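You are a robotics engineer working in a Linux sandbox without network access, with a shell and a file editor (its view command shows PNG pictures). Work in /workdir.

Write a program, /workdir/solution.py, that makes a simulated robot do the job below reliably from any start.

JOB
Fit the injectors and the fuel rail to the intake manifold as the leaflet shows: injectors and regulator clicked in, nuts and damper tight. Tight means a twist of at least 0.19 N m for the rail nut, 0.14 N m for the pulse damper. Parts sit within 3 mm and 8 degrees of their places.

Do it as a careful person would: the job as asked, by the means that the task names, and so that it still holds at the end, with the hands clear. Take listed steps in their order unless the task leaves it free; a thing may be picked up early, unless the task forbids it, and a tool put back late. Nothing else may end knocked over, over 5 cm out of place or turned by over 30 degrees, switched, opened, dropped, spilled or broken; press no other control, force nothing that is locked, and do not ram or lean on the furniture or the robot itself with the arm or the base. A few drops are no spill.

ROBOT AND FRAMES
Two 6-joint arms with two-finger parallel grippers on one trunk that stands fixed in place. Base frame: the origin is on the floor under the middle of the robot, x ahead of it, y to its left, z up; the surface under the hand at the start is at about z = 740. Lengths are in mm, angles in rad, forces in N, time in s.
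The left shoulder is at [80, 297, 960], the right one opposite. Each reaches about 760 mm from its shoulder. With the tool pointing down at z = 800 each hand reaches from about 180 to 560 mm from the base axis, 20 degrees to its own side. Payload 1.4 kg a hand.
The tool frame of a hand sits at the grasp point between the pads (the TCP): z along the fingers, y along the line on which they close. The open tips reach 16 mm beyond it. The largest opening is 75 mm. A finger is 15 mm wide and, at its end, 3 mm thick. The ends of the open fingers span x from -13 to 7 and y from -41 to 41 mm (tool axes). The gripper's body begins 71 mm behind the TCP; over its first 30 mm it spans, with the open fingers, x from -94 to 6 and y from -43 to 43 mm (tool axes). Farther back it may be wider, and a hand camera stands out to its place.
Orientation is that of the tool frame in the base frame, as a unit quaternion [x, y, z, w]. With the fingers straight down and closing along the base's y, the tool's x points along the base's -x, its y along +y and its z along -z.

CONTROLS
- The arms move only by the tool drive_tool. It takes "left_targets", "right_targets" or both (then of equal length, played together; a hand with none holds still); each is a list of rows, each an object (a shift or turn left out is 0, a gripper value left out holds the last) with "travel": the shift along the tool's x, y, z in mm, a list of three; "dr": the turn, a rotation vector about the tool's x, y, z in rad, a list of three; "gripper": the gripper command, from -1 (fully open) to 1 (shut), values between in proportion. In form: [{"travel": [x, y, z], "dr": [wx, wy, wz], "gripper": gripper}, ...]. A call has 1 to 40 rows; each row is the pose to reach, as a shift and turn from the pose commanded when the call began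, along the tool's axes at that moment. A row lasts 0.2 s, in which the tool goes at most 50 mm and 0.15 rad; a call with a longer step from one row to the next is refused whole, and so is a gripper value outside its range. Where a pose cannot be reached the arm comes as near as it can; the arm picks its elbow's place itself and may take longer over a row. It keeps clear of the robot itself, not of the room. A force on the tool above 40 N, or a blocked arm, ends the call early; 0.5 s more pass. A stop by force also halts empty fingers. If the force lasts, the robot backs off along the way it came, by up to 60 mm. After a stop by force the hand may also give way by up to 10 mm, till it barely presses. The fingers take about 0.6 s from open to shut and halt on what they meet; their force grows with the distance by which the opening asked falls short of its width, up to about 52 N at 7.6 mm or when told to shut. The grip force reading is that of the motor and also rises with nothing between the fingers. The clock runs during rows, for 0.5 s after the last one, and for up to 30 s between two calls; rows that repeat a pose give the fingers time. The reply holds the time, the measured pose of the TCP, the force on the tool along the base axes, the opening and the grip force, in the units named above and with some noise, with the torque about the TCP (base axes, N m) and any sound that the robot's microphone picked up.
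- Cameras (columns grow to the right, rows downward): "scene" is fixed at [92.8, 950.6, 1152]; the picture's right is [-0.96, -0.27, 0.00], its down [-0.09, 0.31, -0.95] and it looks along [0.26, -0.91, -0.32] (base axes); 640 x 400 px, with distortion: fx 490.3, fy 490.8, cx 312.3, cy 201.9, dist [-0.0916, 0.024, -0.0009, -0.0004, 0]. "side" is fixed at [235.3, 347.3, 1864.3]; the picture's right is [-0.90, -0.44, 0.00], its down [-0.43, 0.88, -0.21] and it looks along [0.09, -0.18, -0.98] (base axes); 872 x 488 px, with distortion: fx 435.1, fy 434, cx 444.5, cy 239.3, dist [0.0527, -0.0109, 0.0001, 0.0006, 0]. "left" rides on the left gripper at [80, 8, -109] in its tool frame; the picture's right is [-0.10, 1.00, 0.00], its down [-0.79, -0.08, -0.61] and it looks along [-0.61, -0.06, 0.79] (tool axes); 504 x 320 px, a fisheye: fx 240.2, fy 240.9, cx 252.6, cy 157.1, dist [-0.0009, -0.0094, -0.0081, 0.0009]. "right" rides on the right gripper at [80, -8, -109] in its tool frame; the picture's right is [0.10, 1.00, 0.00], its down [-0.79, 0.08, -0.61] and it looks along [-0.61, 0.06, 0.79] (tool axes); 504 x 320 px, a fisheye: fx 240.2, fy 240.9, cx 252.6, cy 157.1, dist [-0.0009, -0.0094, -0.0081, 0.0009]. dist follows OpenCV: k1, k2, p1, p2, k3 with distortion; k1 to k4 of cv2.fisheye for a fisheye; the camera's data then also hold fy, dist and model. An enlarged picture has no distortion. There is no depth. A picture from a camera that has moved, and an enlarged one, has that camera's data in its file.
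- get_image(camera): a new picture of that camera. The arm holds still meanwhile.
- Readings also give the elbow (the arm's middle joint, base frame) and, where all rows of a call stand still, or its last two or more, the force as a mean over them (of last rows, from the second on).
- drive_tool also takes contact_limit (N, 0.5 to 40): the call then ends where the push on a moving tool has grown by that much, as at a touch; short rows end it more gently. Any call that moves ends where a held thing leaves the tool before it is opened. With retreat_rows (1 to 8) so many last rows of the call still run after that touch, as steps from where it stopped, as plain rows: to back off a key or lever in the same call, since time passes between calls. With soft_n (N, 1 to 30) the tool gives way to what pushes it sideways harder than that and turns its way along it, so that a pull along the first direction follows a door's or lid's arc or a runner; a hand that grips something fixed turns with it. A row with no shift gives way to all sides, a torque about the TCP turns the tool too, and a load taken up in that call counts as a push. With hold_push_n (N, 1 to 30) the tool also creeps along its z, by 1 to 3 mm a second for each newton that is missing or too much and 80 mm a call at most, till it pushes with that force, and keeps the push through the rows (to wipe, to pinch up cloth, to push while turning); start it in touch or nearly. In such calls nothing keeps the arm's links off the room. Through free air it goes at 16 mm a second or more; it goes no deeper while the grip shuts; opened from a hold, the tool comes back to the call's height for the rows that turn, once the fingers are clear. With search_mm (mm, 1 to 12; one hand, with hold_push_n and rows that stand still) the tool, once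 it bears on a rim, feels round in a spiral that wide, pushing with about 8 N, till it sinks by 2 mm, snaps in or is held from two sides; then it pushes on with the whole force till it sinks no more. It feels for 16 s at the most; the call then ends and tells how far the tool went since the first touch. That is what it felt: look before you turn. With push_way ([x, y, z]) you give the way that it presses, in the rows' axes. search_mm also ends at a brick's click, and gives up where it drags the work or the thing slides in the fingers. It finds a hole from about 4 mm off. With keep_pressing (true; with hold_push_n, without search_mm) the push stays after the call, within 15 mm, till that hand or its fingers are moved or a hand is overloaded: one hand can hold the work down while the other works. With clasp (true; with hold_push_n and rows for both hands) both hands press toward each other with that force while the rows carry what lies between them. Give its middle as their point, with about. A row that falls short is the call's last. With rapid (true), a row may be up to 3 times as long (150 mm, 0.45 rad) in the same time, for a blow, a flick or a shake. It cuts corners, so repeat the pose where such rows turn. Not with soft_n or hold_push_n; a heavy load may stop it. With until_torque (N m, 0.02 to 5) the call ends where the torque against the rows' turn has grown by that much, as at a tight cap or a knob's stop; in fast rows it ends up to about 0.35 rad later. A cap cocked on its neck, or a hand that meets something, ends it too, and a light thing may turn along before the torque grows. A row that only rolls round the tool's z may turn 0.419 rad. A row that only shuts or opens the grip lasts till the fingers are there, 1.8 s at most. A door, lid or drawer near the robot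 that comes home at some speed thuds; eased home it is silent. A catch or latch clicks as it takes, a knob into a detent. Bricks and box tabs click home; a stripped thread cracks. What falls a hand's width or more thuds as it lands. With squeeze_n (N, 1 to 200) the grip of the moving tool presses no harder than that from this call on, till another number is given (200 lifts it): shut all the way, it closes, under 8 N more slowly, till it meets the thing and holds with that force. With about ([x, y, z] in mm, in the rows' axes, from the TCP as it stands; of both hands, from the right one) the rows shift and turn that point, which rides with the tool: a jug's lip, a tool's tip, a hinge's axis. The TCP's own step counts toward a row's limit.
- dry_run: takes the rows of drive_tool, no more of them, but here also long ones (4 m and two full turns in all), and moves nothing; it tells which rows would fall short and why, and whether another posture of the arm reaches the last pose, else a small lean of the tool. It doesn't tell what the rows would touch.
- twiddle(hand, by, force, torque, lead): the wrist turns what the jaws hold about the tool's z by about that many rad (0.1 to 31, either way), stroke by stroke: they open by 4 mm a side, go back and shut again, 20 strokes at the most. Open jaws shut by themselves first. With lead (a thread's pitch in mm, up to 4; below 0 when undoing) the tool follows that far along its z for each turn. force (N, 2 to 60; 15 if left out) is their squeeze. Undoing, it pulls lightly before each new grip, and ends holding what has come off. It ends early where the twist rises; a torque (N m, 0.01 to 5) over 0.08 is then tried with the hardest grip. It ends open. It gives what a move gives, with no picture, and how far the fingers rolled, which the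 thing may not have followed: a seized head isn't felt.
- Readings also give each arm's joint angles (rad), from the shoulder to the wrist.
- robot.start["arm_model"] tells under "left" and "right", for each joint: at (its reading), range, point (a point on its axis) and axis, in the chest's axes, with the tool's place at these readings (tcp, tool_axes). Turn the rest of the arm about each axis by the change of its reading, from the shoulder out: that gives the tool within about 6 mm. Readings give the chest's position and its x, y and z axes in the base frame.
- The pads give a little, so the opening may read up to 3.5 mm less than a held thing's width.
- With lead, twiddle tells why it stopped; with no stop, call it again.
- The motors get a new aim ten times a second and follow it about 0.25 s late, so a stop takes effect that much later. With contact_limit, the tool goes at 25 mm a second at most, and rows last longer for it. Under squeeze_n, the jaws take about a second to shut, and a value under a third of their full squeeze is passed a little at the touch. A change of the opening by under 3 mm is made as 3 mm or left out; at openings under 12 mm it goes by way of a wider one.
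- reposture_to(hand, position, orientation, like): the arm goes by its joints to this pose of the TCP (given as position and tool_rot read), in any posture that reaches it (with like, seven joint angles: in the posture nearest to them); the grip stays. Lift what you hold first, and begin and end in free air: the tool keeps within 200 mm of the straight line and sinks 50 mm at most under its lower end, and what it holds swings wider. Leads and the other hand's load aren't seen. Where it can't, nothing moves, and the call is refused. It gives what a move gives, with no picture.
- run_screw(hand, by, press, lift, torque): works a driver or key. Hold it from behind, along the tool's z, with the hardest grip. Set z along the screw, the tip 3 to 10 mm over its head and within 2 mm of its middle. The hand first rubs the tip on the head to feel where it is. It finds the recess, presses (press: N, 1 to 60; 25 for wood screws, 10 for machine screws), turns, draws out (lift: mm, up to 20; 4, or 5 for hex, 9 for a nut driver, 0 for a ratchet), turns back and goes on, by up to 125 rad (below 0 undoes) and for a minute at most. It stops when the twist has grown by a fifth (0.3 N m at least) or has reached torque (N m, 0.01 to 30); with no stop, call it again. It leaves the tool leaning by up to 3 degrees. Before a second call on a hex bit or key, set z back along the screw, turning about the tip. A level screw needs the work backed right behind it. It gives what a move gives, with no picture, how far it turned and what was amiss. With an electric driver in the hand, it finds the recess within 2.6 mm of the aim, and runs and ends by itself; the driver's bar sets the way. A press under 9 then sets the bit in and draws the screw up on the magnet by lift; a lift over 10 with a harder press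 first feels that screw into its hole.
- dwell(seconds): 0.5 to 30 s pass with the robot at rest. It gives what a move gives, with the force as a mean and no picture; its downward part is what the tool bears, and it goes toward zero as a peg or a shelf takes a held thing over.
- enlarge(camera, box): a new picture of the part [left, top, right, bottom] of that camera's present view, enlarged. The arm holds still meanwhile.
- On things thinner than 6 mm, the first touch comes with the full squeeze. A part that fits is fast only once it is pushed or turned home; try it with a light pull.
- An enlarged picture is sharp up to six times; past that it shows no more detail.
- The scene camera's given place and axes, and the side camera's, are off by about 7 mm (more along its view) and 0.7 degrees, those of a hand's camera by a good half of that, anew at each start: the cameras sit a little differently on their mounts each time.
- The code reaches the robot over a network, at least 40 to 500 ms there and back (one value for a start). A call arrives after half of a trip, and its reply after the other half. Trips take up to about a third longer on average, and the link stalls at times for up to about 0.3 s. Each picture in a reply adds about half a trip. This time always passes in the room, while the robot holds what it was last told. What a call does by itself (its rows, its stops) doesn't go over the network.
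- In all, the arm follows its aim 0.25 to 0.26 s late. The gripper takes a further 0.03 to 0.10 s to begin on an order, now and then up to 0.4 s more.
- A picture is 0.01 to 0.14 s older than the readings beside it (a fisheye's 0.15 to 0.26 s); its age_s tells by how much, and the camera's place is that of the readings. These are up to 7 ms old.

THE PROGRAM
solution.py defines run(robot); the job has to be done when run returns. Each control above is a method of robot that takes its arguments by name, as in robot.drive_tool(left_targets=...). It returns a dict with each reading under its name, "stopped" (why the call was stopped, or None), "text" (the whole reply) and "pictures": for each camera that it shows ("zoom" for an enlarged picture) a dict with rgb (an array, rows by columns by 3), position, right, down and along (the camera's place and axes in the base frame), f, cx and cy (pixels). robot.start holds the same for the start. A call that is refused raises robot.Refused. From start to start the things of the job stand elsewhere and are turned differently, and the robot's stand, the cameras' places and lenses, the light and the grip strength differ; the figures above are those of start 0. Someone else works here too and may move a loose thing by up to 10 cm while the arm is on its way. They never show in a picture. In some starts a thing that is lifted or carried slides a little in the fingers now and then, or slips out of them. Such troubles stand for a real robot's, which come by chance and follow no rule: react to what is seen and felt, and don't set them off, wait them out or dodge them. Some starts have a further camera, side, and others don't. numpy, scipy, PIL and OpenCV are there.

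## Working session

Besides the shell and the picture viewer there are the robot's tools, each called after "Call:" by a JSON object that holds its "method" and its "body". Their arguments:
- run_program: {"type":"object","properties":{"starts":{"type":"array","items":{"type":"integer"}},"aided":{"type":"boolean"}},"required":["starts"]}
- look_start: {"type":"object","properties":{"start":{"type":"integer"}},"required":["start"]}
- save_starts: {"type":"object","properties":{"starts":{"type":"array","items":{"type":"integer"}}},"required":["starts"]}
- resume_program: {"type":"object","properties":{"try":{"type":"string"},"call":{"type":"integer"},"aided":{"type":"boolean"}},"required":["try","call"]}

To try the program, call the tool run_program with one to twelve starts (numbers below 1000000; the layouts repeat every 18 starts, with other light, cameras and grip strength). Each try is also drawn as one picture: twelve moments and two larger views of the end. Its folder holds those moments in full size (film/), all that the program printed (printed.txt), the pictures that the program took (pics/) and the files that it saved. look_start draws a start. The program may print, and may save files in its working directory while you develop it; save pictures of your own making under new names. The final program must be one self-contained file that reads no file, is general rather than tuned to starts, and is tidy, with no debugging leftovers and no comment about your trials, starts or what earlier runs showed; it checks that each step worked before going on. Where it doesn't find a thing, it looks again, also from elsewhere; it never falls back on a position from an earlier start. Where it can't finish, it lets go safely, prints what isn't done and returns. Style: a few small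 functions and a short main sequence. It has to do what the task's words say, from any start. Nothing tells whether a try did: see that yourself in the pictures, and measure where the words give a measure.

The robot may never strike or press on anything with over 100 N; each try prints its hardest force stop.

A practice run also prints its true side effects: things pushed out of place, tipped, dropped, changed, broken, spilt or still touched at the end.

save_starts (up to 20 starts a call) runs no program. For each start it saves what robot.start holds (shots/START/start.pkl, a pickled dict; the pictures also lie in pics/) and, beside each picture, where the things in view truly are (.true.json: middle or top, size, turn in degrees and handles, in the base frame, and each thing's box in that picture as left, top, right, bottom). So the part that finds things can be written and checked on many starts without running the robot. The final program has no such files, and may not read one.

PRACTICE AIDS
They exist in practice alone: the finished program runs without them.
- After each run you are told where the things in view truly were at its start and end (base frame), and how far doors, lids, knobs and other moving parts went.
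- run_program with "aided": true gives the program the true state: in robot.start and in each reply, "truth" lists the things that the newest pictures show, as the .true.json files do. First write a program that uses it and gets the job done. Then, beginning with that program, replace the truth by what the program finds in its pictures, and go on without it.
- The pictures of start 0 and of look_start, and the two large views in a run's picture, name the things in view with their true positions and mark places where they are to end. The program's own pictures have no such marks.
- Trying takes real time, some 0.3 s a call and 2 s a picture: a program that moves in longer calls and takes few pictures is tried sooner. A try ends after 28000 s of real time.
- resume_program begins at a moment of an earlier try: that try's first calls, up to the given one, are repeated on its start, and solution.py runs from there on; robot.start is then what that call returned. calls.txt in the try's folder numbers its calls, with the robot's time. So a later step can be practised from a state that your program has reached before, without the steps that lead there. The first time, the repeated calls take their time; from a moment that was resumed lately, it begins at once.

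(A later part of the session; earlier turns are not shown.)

```bash
cd /workdir && cat src/h_survey.py src/i_plan.py
```

```text
# ---------------------------------------------------------------- the bench and what is on it

SEEN = 0.5
LARGE = {SEAL_BOARD: 0.4, FITTINGS_BOARD: 0.4, RAIL: 0.45, RAIL_REST: 0.5, LEAFLET: 0.4}
PARTS = {SEAL: 4, INJECTOR: 4, SPACER: 2, NUT: 2, REGULATOR: 1, DAMPER: 1, RAIL: 1, DRIVER: 1}
PINS = {SEAL: (SEAL_BOARD, [(-85, 48), (-61, 16), (-85, -16), (-61, -48)]),
        SPACER: (FITTINGS_BOARD, [(-75, 45.5), (-75, -4.5)]), NUT: (FITTINGS_BOARD, [(-15, 45.5), (-15, -4.5)]),
        DAMPER: (FITTINGS_BOARD, [(-45, -47)]), DRIVER: (FITTINGS_BOARD, [(69.5, -42)])}
LEANING = {INJECTOR: [lying(10 + 35 * abs(slope) - 40 * slope, slope, roll)
                      for slope in (-0.7, -0.35, 0, 0.35, 0.7) for roll in np.arange(8) * np.pi / 4],
           REGULATOR: [lying(20 - 20 * slope, slope, roll) for slope in (-0.8, 0.3) for roll in np.arange(8) * np.pi / 4]}


class Bench:
    """The two arms and the things that are known."""

    def __init__(self, robot):
        self.manifold = Thing(MANIFOLD, pose([480, -10, TABLE]))
        self.things, self.last_seen = [self.manifold], {}
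        self.arms = [Arm(robot, side, self.things) for side in ("left", "right")]
        self.arms[0].other, self.arms[1].other = self.arms[::-1]

    def all(self, kind):
        return [thing for thing in self.things if thing.kind is kind]

    def nearest_arms(self, point):
        return sorted(self.arms, key=lambda arm: norm(arm.shoulder[:3, 3] - point))


@contextlib.contextmanager
def keeping_high(arm):
    """Keeps the arm over the height of whatever may lie on the table."""
    unknown = Thing(Kind("unknown", Box([200, -600, 0], [900, 900, 140])), pose(Z * TABLE))
    arm.things.append(unknown)
    try:
        yield unknown
    finally:
        arm.things.remove(unknown)


def view_from_above(arm, point, distance, slope, tried=()):
    with keeping_high(arm) as unknown:
        return go_and_see(arm, point, distance, slope, tried, unknown)


def first_look(arm, manifold, anchor):
    """Finds the manifold. The anchor arm says where it stands; the other learns where it is itself."""
    for out, across, tilt in ((370, 110, 0.15), (400, 180, 0.3), (330, 60, 0.1)):
        with keeping_high(arm):
            move(arm, pose([out, across * arm.sign, 1040], turn(-Z * 0.35 * arm.sign) @ DOWN @ turn(-Y * tilt)))
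        arm.rest()
        view = arm.picture()
        sure, camera, doubt = first_sight(view, manifold, 150 if anchor else 70)
        if sure > SEEN:
            off = (apply(view.at @ inverse(camera), manifold.middle) - manifold.middle) * [anchor, anchor, 0]
            manifold.rest = shifted(manifold.rest, off)
            arm.doubt[:2, :2] += np.eye(2) * (30 if anchor else 10) ** 2
            return arm.learn(shifted(camera, off), doubt)
    raise Trouble("the manifold is not to be seen")


def calibrate(arm, manifold, anchor):
    """Learns the arm's errors and its camera's grey from the manifold. Returns the pictures."""
    first_look(arm, manifold, anchor)
    point, views = apply(manifold.at, [20, 60 * arm.sign, 40]), []
    for slope in (0.8, 1.3, 0.6):
        if view_from_above(arm, point, 300, slope, [view.at[:3, 3] for view in views] + [arm.at[:3, 3]]):
            whole, *enlarged = pictures(arm, [point], 260)
            measure([whole, *enlarged])
            views.append(whole)
    casting = apply(manifold.at, np.r_[grid([-10, 10], range(-150, 150, 10), [37]), grid([100, 112], range(-150, 140, 10), [66])])
    arm.grey = np.median(np.vstack([sample(view.smooth, view.project(casting)[None])[0][in_sight(view, casting)]
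                                    for view in views]), 0)
    if anchor:
        off = np.r_[-arm.error[:2], 0]
        arm.error[:2], manifold.rest = 0, shifted(manifold.rest, off)
        arm.set_read(arm.read)
        for view in views:
            view.at = shifted(view.at, off)
    return views


def sweep(arm, slope=1.3):
    """Wide pictures of the arm's half of the table."""
    views = []
    for x, y in ((340, 120), (340, 380), (540, 430), (720, 400), (620, 200)):
        if view_from_above(arm, np.array([x, y * arm.sign, TABLE + 10]), 350, slope):
            arm.rest()
            views.append(arm.picture())
    return views


def survey(bench):
    """Calibrates the arms and finds the large things, then the small ones."""
    views = []
    for arm in bench.arms:
        with keeping_high(arm):
            park(arm)
        fit_mount(arm)
    for arm in bench.arms:
        views += calibrate(arm, bench.manifold, arm is bench.arms[0]) + sweep(arm)
        with keeping_high(arm):
            park(arm)
    for kind in LARGE:
        search(bench, kind, views)
    for kind in (DRIVER, SPACER, NUT, DAMPER, REGULATOR, SEAL, INJECTOR):
        search(bench, kind, views, on_pins(bench, kind))
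    for kind, count in PARTS.items():
        if len(bench.all(kind)) < count:
            with contextlib.suppress(Trouble):
                look_for(bench, kind)


def on_pins(bench, kind):
    """The places on the boards that are meant for things of the kind."""
    board_kind, pins = PINS.get(kind, (None, []))
    return [apply(board.at, [way * x, way * y, BOARD_TOP + kind.paint[:, 2].mean()]) for board in bench.all(board_kind)
            for way in np.sign(board.at[0, 0]) * np.array([1, -1]) for x, y in pins]


def likely_places(kind, views):
    """Where the colour of a kind shows, first where it does in most pictures."""
    seen = np.vstack([np.zeros((0, 3))] + [spots(view, kind) for view in views])
    for _ in range(8):
        if len(seen):
            near = norm(seen[:, None] - seen, axis=-1) < 25
            crowd = near[near.sum(1).argmax()]
            yield np.median(seen[crowd], 0)
            seen = seen[~crowd]


def grounded(bench, kind, at):
    """A thing that has been seen at a pose, raised a little if that has it sunk into the ground."""
    points = apply(at, kind.skin)
    return Thing(kind, shifted(at, Z * np.clip(ground(bench.things, points).min() - points[:, 2].min(), 0, 5)))


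def search(bench, kind, views, places=()):
    """Finds things of the kind at some places or where wide pictures hint at them. Tells whether all are known."""
    if kind in LARGE:
        quality, at = find_leaflet(views, bench.manifold) if kind is LEAFLET else find_large(views, kind)
        bench.things += [grounded(bench, kind, at)] if quality > LARGE[kind] else []
        return bool(bench.all(kind))
    for place in itertools.chain(places, likely_places(kind, views)):
        if all(thing.shape.distance(apply(inverse(thing.at), [place]))[0] > 6 for thing in bench.all(kind)):
            quality, at = inspect(bench, kind, place)
            if quality > SEEN and all(norm(apply(at, kind.shape.middle) - thing.middle) > 10 for thing in bench.all(kind)):
                bench.things.append(grounded(bench, kind, at))
        if len(bench.all(kind)) >= PARTS[kind]:
            return True
    return False


def look_for(bench, kind, near=None):
    """Looks for missing things of a kind: round a place, then all over the table, each time from other sides."""
    tried = []
    for slope in (1.3, 1.0, 0.8) if near is not None else ():
        for arm in bench.nearest_arms(near):
            park(arm.other)
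            if view_from_above(arm, np.r_[near[:2], TABLE + 20], 300, slope, tried):
                views = pictures(arm, [np.r_[near[:2], TABLE + 20]], 300)
                tried.append(views[0].at[:3, 3])
                if search(bench, kind, views):
                    return
                break
    for slope, arm in itertools.product((1.0, 1.45, 0.7), bench.arms):
        park(arm.other)
        if search(bench, kind, sweep(arm, slope), on_pins(bench, kind)):
            return
    raise Trouble(f"a {kind.name} is not to be found")


def close_view(bench, place, size, tried):
    """An enlarged picture of a place, from where an arm is if that will do, else from a new side."""
    around = place + grid([-15, 15], [-15, 15], [5])
    for arm in bench.nearest_arms(place):
        camera = arm.at @ arm.mount
        local = apply(inverse(camera), around)
        near = norm(local, axis=1).max() < 280 and (unit(local)[:, 2] > 0.85).all()
        if tried or not near or fingers(round(arm.gap)).hides(apply(arm.mount, local), arm.mount[:3, 3]).any():
            park(arm.other)
            if not go_and_see(arm, place, 200, 1.15, tried):
                continue
            arm.rest()
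        return arm.picture(place, size)


def recognise(views, kind, place, before):
    """The best quality and pose of a thing of the kind near a place, given the best one so far."""
    best = identify(views, kind, scan(views[0], kind, place, kind.rests)[:3] + ([before] if before[0] else []))
    for spot in spots(views[0], kind, 3):
        if best[0] < SEEN and 6 < norm(spot - place) < 45:
            best = identify(views, kind, scan(views[0], kind, spot, kind.rests)[:2], best)
    if kind in LEANING and len(views) > 1 and 0.25 < best[0] < 0.56:
        heading = np.arctan2(best[1][1, 2], best[1][0, 2])
        for yaw in (heading, heading + np.pi):
            guesses = scan(views[0], kind, apply(best[1], kind.paint).mean(0), LEANING[kind], (yaw - 0.45, yaw + 0.45))
            best = identify(views, kind, guesses[:3], best)
    return best


def inspect(bench, kind, place):
    """The best quality and pose of a thing of the kind at a place. What can lean is seen from two sides."""
    views, best = [], (0, None)
    while len(views) < 3:
        view = close_view(bench, place, 2 * kind.shape.reach + 60, [view.at[:3, 3] for view in views])
        if view is None:
            break
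        views.insert(0, view)
        best = recognise(views, kind, place, best)
        if best[0] < 0.25 or best[0] > SEEN and (kind not in LEANING or len(views) > 1):
            break
        place = apply(best[1], kind.paint).mean(0)
    return best


# ---------------------------------------------------------------- choosing grips

BACK, SLACK, LIFT = 40.0, 14.0, 30.0
PASSING, SHIFTING, NEVER = 4.0, 100.0, np.inf


@functools.lru_cache(maxsize=None)
def hand_shape(width):
    """The hand with its fingers anywhere between gripping a width and standing open round it."""
    return Shape(*fingers(width), *fingers(width + SLACK / 2)[:4], *fingers(width + SLACK), *HAND_BODY)


@functools.lru_cache(maxsize=None)
def grasps(kind, shallow=False):
    """The tool's poses, in a thing's frame, in which the fingers can grip it, and the widths that they grip.

    Shallow grasps come in finer steps, and their fingertips reach only just past the thing's spine.
    """
    tilts = np.arange(-20, 21, 2 - shallow) * 0.15 if kind.sides > 1 or shallow else np.arange(-1, 10) * 0.15
    sides, tools, widths = spun(48 if shallow and kind.sides > 4 else kind.sides), [], []
    for (height, width), side, tilt in itertools.product(kind.stations, sides, tilts):
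        out = shallow * np.sign(tilt) * (5.5 * abs(np.sin(tilt)) + 6 * abs(np.cos(tilt)) - 3.5)
        tool = kind.spine @ side @ pose([-out, 0, height], DOWN @ turn(-Y * tilt)) @ pose(-PINCH)
        if hand_shape(width).distance(apply(inverse(tool), kind.skin), 1).min() > -0.4:
            tools.append(tool)
            widths.append(width)
    return np.array(tools), np.array(widths, float)


def strain(arm, *stages):
    """What it costs the arm to take the tool through some poses, or many alternatives; more near where it had a mishap."""
    ease = np.min([leeway(arm.angles(tools)) for tools in stages], 0)
    cost = np.where(ease > 0.05, 0.12 / np.maximum(ease, 0.05), NEVER)
    for mishap in arm.mishaps:
        cost += 8 * np.exp(-(((stages[0] - mishap) / [0.4, 0.4, 0.4, 50]) ** 2).sum((-1, -2)))
    return cost


def effort(arm, thing, tools, widths, lift):
    """What it costs to grip or let go of a resting thing, for each of many poses of the tool."""
    stages = [tools, tools @ pose(-Z * BACK), shifted(tools, Z * lift)]
    cost, widths = strain(arm, *stages), np.broadcast_to(widths, tools.shape[:-2])
    solids, room = obstacles(arm, thing, False), np.full(cost.shape, 25.0)
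    for width in np.unique(widths):
        for stage, gap in zip([tools] + stages, np.round([width, width + SLACK, width + SLACK, width])):
            live = (cost < NEVER) & (widths == width) & (room > -1)
            if live.any():
                room[live] = np.minimum(room[live], room_for(arm, arm.angles(stage[live]), gap, solids))
    lean = np.arccos(np.clip(-tools[..., 2, 2], -1, 1))
    return np.where(room > -1, cost + 5 / (np.maximum(room, -1) + 2) + lean ** 2, NEVER)


@functools.lru_cache(maxsize=None)
def meeting_poses():
    """Poses in the air between the arms, in which a thing's middle may change hands."""
    chance = np.random.default_rng(0)
    return pose(chance.uniform([300, -70, 930], [480, 70, 1080], (1200, 3)), Rotation.random(1200, chance).as_matrix())


def meeting_strain(arm, tools):
    """The strain of an arm that meets the other one; it keeps high and to its own side."""
    rear = apply(tools, [[-43, 0, -195], [90, 0, -120]])
    fine = (rear[..., 2].min(-1) > TABLE + 200) & (rear[..., 0, 1] * arm.sign > 40)
    cost = np.full(fine.shape, NEVER)
    cost[fine] = strain(arm, tools[fine], tools[fine] @ pose(-Z * BACK))
    return cost


def handovers(arm, kind, grasp, width):
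    """For each grasp of the other arm, the cost of taking over a thing that is held so, and the thing's pose."""
    tools, widths = grasps(kind)
    places = meeting_poses() @ pose(-kind.shape.middle)
    giving = meeting_strain(arm, places @ grasp)
    best = np.argsort(giving)[:150]
    costs = giving[best, None] + meeting_strain(arm.other, places[best, None] @ tools)
    cost = costs.min(0) + PASSING
    for taken in np.unique(widths):
        live = (cost < NEVER) & (widths == taken)
        for gap in (taken, taken + SLACK):
            hand, needs = hand_points(gap)
            if live.any():
                room = clearance(apply(tools[live], hand), needs, [(hand_shape(width), grasp)], floor=-np.inf)
                cost[live] += np.where(room > 2, 4 / np.maximum(room, 2), NEVER)
            live &= cost < NEVER
    return cost, places[best[costs.argmin(0)]]


def free_spots(bench, thing):
    """Places before the manifold, or on it, where a small thing can stand for the other arm to take."""
    points = apply(bench.manifold.at, grid(range(-150, 1, 15), range(-176, 177, 22), [400]))
    ring = (thing.shape.high[0] + 3) * spun(8)[:, :3, 0]
    levels = ground(bench.things, points[:, None] + ring).reshape(len(points), -1)
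    points[:, 2] = levels.max(1)
    others = [(other.shape, other.at) for other in bench.things if other is not thing]
    room = clearance(points[:, None] + grid([0], [0], [30, 60]), 0.0, others, 30)
    cost = np.abs(points[:, 1]) / 50 + points[:, 0] / 100 - room / 4
    return pose([points[i] for i in np.argsort(cost) if np.ptp(levels[i]) < 1 and room[i] > 20][:6])


class Plan:
    """The cheapest ways to bring a thing to one of some seats: at once, or by way of the other hand.

    A thing that is to be screwed on needs a grip that can turn it by a sweep.
    """

    def __init__(self, bench, thing, seats, lift, sweep=0.0):
        self.bench, self.thing, self.kind, self.lift, self.sweep = bench, thing, thing.kind, lift, sweep
        self.seats = (seats[:, None] @ (spun(24) if len(self.kind.twins) == 6 else self.kind.twins)).reshape(-1, 4, 4)
        self.tools, self.widths = grasps(self.kind)
        self.finish = {arm: self.finishing(arm, self.tools, self.widths).min(0) for arm in bench.arms}
        self.value = dict(self.finish)
        for arm in bench.arms:
            for i in np.argsort(self.finish[arm])[:3]:
                if self.kind.sides > 1 and self.finish[arm][i] < NEVER:
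                    further = self.finish[arm][i] + handovers(arm, self.kind, self.tools[i], self.widths[i])[0]
                    self.value[arm.other] = np.minimum(self.value[arm.other], further)

    def finishing(self, arm, tools, widths):
        """For each seat and grasp, the cost of fitting the thing. A soft wrist pushes best from straight over it."""
        costs = [effort(arm, self.thing, (self.seats @ upright(0 * Z, -a))[:, None] @ tools, widths, self.lift)
                 for a in np.unique([0, self.sweep])]
        wrists = apply(self.seats[:, None] @ tools, [-TCP - 35 * Z])[..., 0, :] - self.seats[:, None, :3, 3]
        return np.max(costs, 0) + (np.arccos(unit(wrists)[..., 2]) / 0.36) ** 3

    def stands(self):
        """Poses in which the thing can be set down, and the cost of going on from there."""
        stands = (free_spots(self.bench, self.thing)[:, None] @ self.kind.twins)
        tools = stands[:, :, None] @ self.tools
        return stands, np.min([effort(arm, self.thing, tools, self.widths, LIFT) + self.finish[arm]
                               for arm in self.bench.arms], (0, 2, 3))

    def passing(self, arm, grasp, width):
        """The cheapest way to a new grip: its cost, the thing's pose, and the other arm's grasp if it takes over."""
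        if self.kind.sides > 1:
            cost, places = handovers(arm, self.kind, grasp, width)
            i = (cost + self.value[arm.other]).argmin()
            return cost[i] + self.value[arm.other][i], places[i], i
        stands, onward = self.stands
        cost = effort(arm, self.thing, stands @ grasp, width, LIFT) + onward[:, None] + PASSING
        return cost.min(), stands.reshape(-1, 4, 4)[cost.argmin()], None

    def pick(self, thing, shallow=False):
        """The cheapest way to take up a thing, if only to shift it: its cost, the arm, the grasp and its width."""
        (tools, widths), options, best = grasps(self.kind, shallow), [], (NEVER, None, None, None)
        for arm in self.bench.arms:
            cost = effort(arm, thing, thing.at @ self.kind.twins[:, None] @ tools, widths, LIFT) + 10 * shallow
            options += [(cost[twin, i], SHIFTING if shallow else min(self.finish[arm][i], SHIFTING), arm, twin, i)
                        for i, twin in enumerate(cost.argmin(0)) if cost[twin, i] < NEVER]
        least = PASSING + min(value.min() for value in self.value.values())
        options.sort(key=lambda option: option[0] + min(option[1], least))
        for count, (cost, onward, arm, twin, i) in enumerate(options):
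            if least < min(onward, best[0] - cost) and count < (12 if best[0] < SHIFTING else 40):
                onward = min(onward, self.passing(arm, tools[i], widths[i])[0])
            if cost + onward < best[0]:
                best = cost + onward, arm, self.kind.twins[twin] @ tools[i], widths[i]
        return best if options or shallow else self.pick(thing, True)


def contacts(thing):
    """Where a fingertip may start to shift a lying thing, and which way: from behind, or on top to drag it lengthwise."""
    points, middle, spine = apply(thing.at, thing.kind.skin), thing.middle, thing.at @ thing.kind.spine
    for way, share in itertools.product(spun(16)[:, :3, 0], (0.3, 0.6)):
        start = middle + way * (((points - middle) @ way).min() - 9)
        yield np.r_[start[:2], points[:, 2].min() + share * np.ptp(points[:, 2])], way, False
    widest = max(width for _, width in thing.kind.stations)
    height = np.mean([height for height, width in thing.kind.stations if width == widest])
    for along, sign in itertools.product((-5, 0, 5), (1, -1)):
        yield apply(spine, Z * (height + along)) + Z * widest / 2, sign * unit(spine[:3, 2] * [1, 1, 0]), True


def fingertip_poses(arm, point):
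    """Poses in which the end of the shut fingers is over a point, and reaches down to it."""
    yaw, tilt, roll = grid(np.arange(-0.9, 1, 0.3), np.arange(0, 1.4, 0.12), np.arange(-1.8, 2, 0.2)).T
    rots = turns(Z, yaw + np.arctan2(*(point - arm.shoulder[:3, 3])[1::-1])) @ DOWN @ turns(-Y, tilt) @ turns(Z, roll)
    corners = apply(pose(rot=rots), grid([-5, 7], [-2.9, 2.9], [15.5]))
    lower = corners[..., 2] < corners[..., 2].min(1, keepdims=True) + 3
    return pose(point - (corners * lower[..., None]).sum(1) / lower.sum(1, keepdims=True), rots)


def best_shove(bench, thing):
    """The cheapest shove to where a thing can be gripped: its cost, the arm, the tool's pose, the shift, and if it drags."""
    arm, best = bench.nearest_arms(thing.middle)[0], (NEVER, None, None, None, None)
    (tools, widths), skin = grasps(thing.kind), apply(thing.at, thing.kind.skin)
    for (start, way, drags), length in itertools.product(contacts(thing), (25, 45, 70, 110)):
        shifts, hands = np.linspace(0, length, 6)[:, None] * way, fingertip_poses(arm, start)
        cost = strain(arm, hands, shifted(hands, Z * LIFT), shifted(hands, shifts[-1])) + length / 100
        cost += np.abs(hands[:, :3, 0] @ way) + drags * (2 + np.abs(hands[:, :3, 0] @ np.c_[12 * Z, 5 * way]).sum(1))
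        if clearance(skin + shifts[1:, None], 0.0, obstacles(arm, thing, False), floor=-np.inf).min() < -2:
            continue
        for shift, but in [(Z * LIFT, None), (Z * 3 * drags, None)] + [(shift - Z * 2 * drags, thing) for shift in shifts]:
            if (live := cost < best[0]).any():
                room = room_for(arm, arm.angles(shifted(hands[live], shift)), 0, obstacles(arm, but, False))
                cost[live] += np.where(room > -1, 2 / (np.maximum(room, -1) + 2), NEVER)
        if cost.min() < best[0]:
            after = shifted(thing.at, shifts[-1]) @ thing.kind.twins[:, None] @ tools
            nearer = shifts[-1] @ unit(arm.shoulder[:3, 3] - start)
            cost += min(effort(arm, thing, after, widths, LIFT).min(), 80 - nearer / 3 if nearer > 15 else NEVER)
            best = min(best, (cost.min(), arm, hands[cost.argmin()], shifts[-1], drags), key=lambda way: way[0])
    return best
```

```bash
cd /workdir && cat src/j_handle.py src/k_screw.py
```

```text
# ---------------------------------------------------------------- taking and carrying

def pictures_of(arm, thing):
    arm.rest()
    if thing.kind is RAIL:
        return [arm.picture(), arm.picture(thing.middle, 150)]
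    return [arm.picture(thing.middle, 2 * thing.shape.reach + 35)]


def look(arm, thing, doubt):
    """Measures a thing that the hand is about to grip, and which is in doubt by so many mm."""
    views, kind, before = pictures_of(arm, thing), thing.kind, thing.at
    slack = 0.05 if thing.arm or kind in LEANING else 0.012
    quality, at = refine(views, thing, [doubt] * 3 + [slack, slack, 0.06], [2 * doubt, doubt, 1.2])
    if quality < SEEN + 0.05:
        for shift in grid([-1, 1], [-1, 1], [0]) * doubt * 1.5:
            thing.put(shifted(before, shift))
            quality, at = max((quality, at), refine(views, thing, [doubt] * 3 + [0.08] * 3, [3 * doubt, doubt, 1.2]),
                              key=lambda found: found[0])
    thing.put(at if quality > SEEN - 0.1 else before)
    if quality <= SEEN - 0.1:
        raise Lost(thing)


def grip(arm, thing, grasp, width):
    """Shuts the fingers on a thing, looking at it on the way in."""
    arm.jaws(width + SLACK)
    move(arm, thing.at @ grasp @ pose(-Z * BACK))
    for doubt, back in ((4, 14), (1.5, 0)):
        look(arm, thing, doubt)
        if room_for(arm, arm.angles(thing.at @ grasp)[None], arm.gap, obstacles(arm, thing, False)) < -7:
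            raise Trouble(f"there is no room to grip the {thing.kind.name} so")
        arm.slide(thing.at @ grasp @ pose(-Z * back), 0.5, 0.8)
    arm.jaws(0, thing.kind.squeeze)
    if arm.gap > width + 3:
        arm.jaws(width + SLACK)
        arm.slide(arm.at @ pose(-Z * 3))
        arm.jaws(0, thing.kind.squeeze)
    if not -5 < arm.gap - width < 3:
        raise Trouble(f"the {arm.side} hand did not get the {thing.kind.name}")


def take(arm, thing, grasp, width):
    thing.arm, thing.hold, arm.load, arm.width = arm, inverse(grasp), thing, width


def ease_off(arm):
    arm.push(1)
    arm.drive([arm.angles(shifted(arm.at, Z * 1.5))] * 2)


def let_go(arm, width, rest=None):
    """Opens the fingers and draws the hand back. What it held stays where it is, or comes to a known rest."""
    if arm.load and arm.load.arm is arm:
        arm.load.rest, arm.load.arm = arm.load.at if rest is None else rest, None
    arm.load = None
    arm.jaws(width + SLACK)
    arm.slide(arm.at @ pose(-Z * BACK), 0.6)


def check_hold(arm):
    """Measures how the thing sits in the fingers. From this one side, its distance is hard to tell."""
    thing, views = arm.load, pictures_of(arm, arm.load)
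    (axes, spread), before = play_of(thing), thing.hold
    found = [refine(views, thing, np.multiply(spread, [0.3, 0.3, 0.3, 1, 1, 1]), [5, 2.5, 1], thing.at @ axes)]
    if found[0][0] < SEEN and arm.gap > 3:
        for slip in np.random.default_rng(0).normal(0, spread, (14, 6)) * [2, 0, 2, 0, 4, 1]:
            thing.hold = before @ nudged(axes, slip) @ inverse(axes)
            quality, at = refine(views, thing, spread, [8, 4, 2, 1], thing.at @ axes)
            found.append((quality - 0.05, at))
    quality, at = max(found, key=lambda pair: pair[0])
    thing.hold = inverse(arm.at) @ at
    if arm.gap < 3 or quality < 0.25:
        thing.hold = before
        raise Lost(thing)
    return quality


def lift(arm):
    arm.slide(shifted(arm.at, Z * (LIFT + arm.load.sunk)), 0.4)
    arm.load.sunk = 0.0


def pick_up(arm, thing, grasp, width):
    park(arm.other)
    grip(arm, thing, grasp, width)
    take(arm, thing, grasp, width)
    lift(arm)
    check_hold(arm)


def hand_over(arm, place, grasp, width):
    thing = arm.load
    move(arm, place @ inverse(thing.hold))
    check_hold(arm)
    grip(arm.other, thing, grasp, width)
    take(arm.other, thing, grasp, width)
    let_go(arm, arm.width)
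    park(arm)
    check_hold(arm.other)


def feet(kind, at):
    """The lowest points on a thing's upright axes."""
    points = PORTS if kind is RAIL else np.zeros((1, 3))
    return apply(at, points + Z * kind.shape.high[2] * (at[2, 2] < 0))


def marks_on(thing, at):
    """The points of a thing that are to be looked at closely, and how wide."""
    return apply(at, STUDS + Z * 20 if thing.kind is RAIL else [thing.shape.middle]), min(2 * thing.shape.reach + 50, 190)


def watch(arm, point, thing, tried):
    """Takes the other hand's camera to a side of a thing that has not been tried. Returns the arms that see the thing."""
    if not go_and_see(arm.other, point, 260, 0.55, [(arm.at @ arm.mount)[:3, 3], *tried[-2:]], thing):
        return [arm]
    tried.append((arm.other.at @ arm.other.mount)[:3, 3])
    return [arm, arm.other]


def sight_load(eyes, marks, size, tried):
    """Measures the first arm's load and the manifold together. Returns the arms that have seen them."""
    arm, thing = eyes[0], eyes[0].load
    for _ in range(3):
        views = [view for one in eyes for view in pictures(one, marks, size)]
        if measure(views, thing) < 0.38:
            check_hold(arm)
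            eyes = watch(arm, marks.mean(0), thing, tried)
        elif thing.kind.sides > 4 and abs(twist := twist_of(views, thing)) > 0.05:
            thing.hold = thing.hold @ upright(0 * Z, twist)
        else:
            return eyes
    raise Lost(thing)


def line_up(arm, seat, entry, within, host, aside=0 * Z, tried=None):
    """Brings the held thing to just over where it enters its seat on a host. Returns the seat as it has been measured."""
    thing, kind, spot, tried = arm.load, arm.load.kind, apply(inverse(host.at), seat[:3, 3]), [] if tried is None else tried
    (marks, size), height = marks_on(thing, shifted(seat, Z * entry)), 18 if kind is RAIL else 10
    park(arm.other)
    move(arm, shifted(seat, Z * (entry + height)) @ inverse(thing.hold))
    eyes = watch(arm, np.mean([*feet(kind, seat) + Z * entry, *marks], 0), thing, tried)
    for count in range(12):
        expected = feet(kind, thing.at)
        eyes = sight_load(eyes, marks, size, tried)
        seat = pose(apply(host.at, spot), seat[:3, :3])
        off = feet(kind, thing.at) - feet(kind, seat) - aside
        true = norm(difference(seat, thing.at)[3:]) < 0.05 + 0.005 * count and np.ptp(off[:, 2]) < 3
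        if height < 8 and norm(off[:, :2], axis=1).max() < within + 0.1 * count and true:
            park(arm.other)
            return seat
        height = np.clip(1.5 + norm(feet(kind, thing.at) - expected, axis=1).max(), 2.5, height)
        arm.slide(shifted(seat, Z * (entry + height) + aside) @ inverse(thing.hold), 0.5, 0.5)
    raise Trouble(f"the {kind.name} does not come to rest over its place")


def set_down(arm, place):
    line_up(arm, place, 0, 2, arm.things[0])
    arm.push(4, 2)
    ease_off(arm)
    let_go(arm, arm.width)


def shove(bench, thing):
    """Shifts a thing that cannot be gripped where it lies, with the shut fingers."""
    cost, arm, tool, shift, drags = best_shove(bench, thing)
    if cost == NEVER:
        raise Lost(thing, "is out of reach")
    planned = thing.middle
    park(arm.other)
    arm.jaws(0)
    move(arm, shifted(tool, Z * LIFT))
    with contextlib.suppress(Lost):
        look(arm, thing, 4)
    arm.slide(shifted(tool, thing.middle - planned + Z * 3 * drags), 0.5, 1.5)
    if drags:
        arm.push(3, 2)
    arm.slide(shifted(arm.at, shift), 0.2)
    thing.rest = shifted(thing.rest, shift)
    arm.slide(shifted(arm.at, Z * (LIFT + 20)), 0.5)
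    raise Lost(thing, "has been shifted")


def fetch(bench, things, seats, entry, sweep=0.0):
    """Gets one of the things, first those that lie by the seats, into a hand that can fit it. Returns that arm and seat."""
    plan = Plan(bench, things[0], seats, entry + 20, sweep)
    for _ in range(7):
        arm = next((thing.arm for thing in things if thing.arm), None)
        if arm is None:
            (cost, arm, grasp, width), thing = min(
                ((plan.pick(thing), thing) for thing in things),
                key=lambda way: way[0][0] + 3 * min(norm(seats[:, :3, 3] - way[1].middle, axis=1).min(), 100))
            plan.thing, things = thing, [thing]
            if cost == NEVER:
                shove(bench, thing)
            pick_up(arm, thing, grasp, width)
        grasp = inverse(arm.load.hold)
        costs = plan.finishing(arm, grasp[None], arm.width)[:, 0]
        onward, place, taking = plan.passing(arm, grasp, arm.width) if costs.min() > PASSING else (NEVER, None, None)
        if costs.min() < onward:
            return arm, plan.seats[costs.argmin()]
        if onward == NEVER:
            break
        if taking is None:
            set_down(arm, place)
        else:
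            hand_over(arm, place, plan.tools[taking], plan.widths[taking])
    raise Lost(next((thing for thing in things if thing.arm), things[0]), "cannot be brought to its place as it lies")


# ---------------------------------------------------------------- screwing

LEAD, SIXTH = 1.25 / (2 * np.pi), np.pi / 3
ON_THREAD = [0.3, 0.3, 0.5, 0.02, 0.02, 0.1]


def best_strokes(arm, thing):
    """How well the arm can turn a thing on its thread, in which grasp, and the yaws at which a stroke begins and ends."""
    tools, yaws = grasps(thing.kind)[0], -np.arange(36) * SIXTH / 4
    leans = np.arccos(-tools[:, 2, 2])
    tools = shifted(tools, np.outer(6 * np.sin(leans) + 5.5 * np.cos(leans) - 5.5, Z))
    q = arm.angles(pose(thing.at[:3, 3] - 6 * Z, turns(Z, yaws))[:, None] @ tools)
    ease, best = leeway(q), (-np.inf,)
    ease[ease > 0.07] *= room_for(arm, q[ease > 0.07], arm.gap, obstacles(arm, thing, False)) > -4
    for steps in (12, 8, 4):
        runs = np.lib.stride_tricks.sliding_window_view(ease, steps + 1, axis=0).min(-1)
        merit = np.where(runs > 0.07, np.minimum(runs, 0.25) - leans ** 2 + 0.05 * steps, -np.inf)
        first, grasp = np.unravel_index(merit.argmax(), merit.shape)
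        best = max(best, (merit.max(), tools[grasp], yaws[first], yaws[first + steps]), key=lambda way: way[0])
    return best


def swing(arm, thing, grasp, by, pace, sink=0.0, **options):
    """Turns the hand clockwise round a thing's upright axis; tells whether it was stopped."""
    yaw, shares = yaw_of(arm.at @ inverse(grasp)), np.linspace(0, 1, int(abs(by) / pace) + 2)[1:]
    places = pose(thing.at[:3, 3] - np.outer(shares, Z * sink), turns(Z, yaw - by * shares))
    return arm.drive(arm.angles(places @ grasp), **options)


def tighten(arm, thing, torque, room):
    """Turns on in small steps, by some room at most, till the twist is a torque. Returns the greatest twist."""
    gap, twists = arm.gap, [0]
    while len(twists) < room / 0.03 and max(twists) < torque and arm.gap < gap + 1:
        arm.drive(arm.angles(turned(arm.at, -Z * 0.03, thing.at[:3, 3])[None].repeat(3, 0)))
        twists.append(arm.moment[2])
    return max(twists)


def screw_down(bench, thing, torque):
    """Screws a thing that has caught its thread down, stroke by stroke, till it is tight. Returns the arm."""
    (merit, *stroke), arm = max(((best_strokes(arm, thing), arm) for arm in bench.arms), key=lambda way: way[0][0])
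    if merit == -np.inf:
        raise Trouble(f"there is no room to turn the {thing.kind.name}")
    (grasp, first, last), width = stroke, thing.kind.stations[0][1]
    seat, idle, unseen_turn = thing.seat, [0.05], np.inf
    park(arm.other)
    for count in range(60):
        start = first - (first - yaw_of(thing.at) + 0.1) % SIXTH + 0.1 if thing.kind is NUT else first
        arm.jaws(width + SLACK)
        if count:
            swing(arm, thing, grasp, -2 - wrap(start - yaw_of(arm.at @ inverse(grasp)) - 2), 0.25, rapid=True)
        else:
            move(arm, upright(thing.at[:3, 3], start) @ grasp @ pose(-Z * 20))
        if unseen_turn > 12:
            height = thing.at[2, 3]
            unseen_turn = 0 if measure(pictures(arm, [thing.middle], 70), thing, ON_THREAD) > 0.38 else 10
            thing.rest = upright([*seat[:2, 3], height], start)
        arm.slide(upright(thing.at[:3, 3], start) @ grasp, 0.5)
        arm.jaws(0)
        pace = 0.09 if thing.at[2, 3] - seat[2, 3] < 1.2 else 0.14
        stopped = swing(arm, thing, grasp, start - last, pace, 0.8, until_torque=0.6 * torque)
        left = wrap(yaw_of(arm.at @ inverse(grasp)) - last - 2) + 2
        needed = np.median(idle) + torque + 0.05
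        tight = stopped and tighten(arm, thing, needed + 0.09, min(left + 0.1, 0.7)) > needed
        gone, unseen_turn = start - last - left, unseen_turn + start - last - left
        thing.rest = upright([*seat[:2, 3], max(thing.at[2, 3] - LEAD * gone, seat[2, 3])], yaw_of(arm.at @ inverse(grasp)))
        if tight:
            let_go(arm, width)
            thing.seat = upright(seat[:3, 3], yaw_of(thing.at))
            return arm
        idle += [] if stopped else [arm.moment[2]]
    raise Trouble(f"the {thing.kind.name} does not come tight")
```

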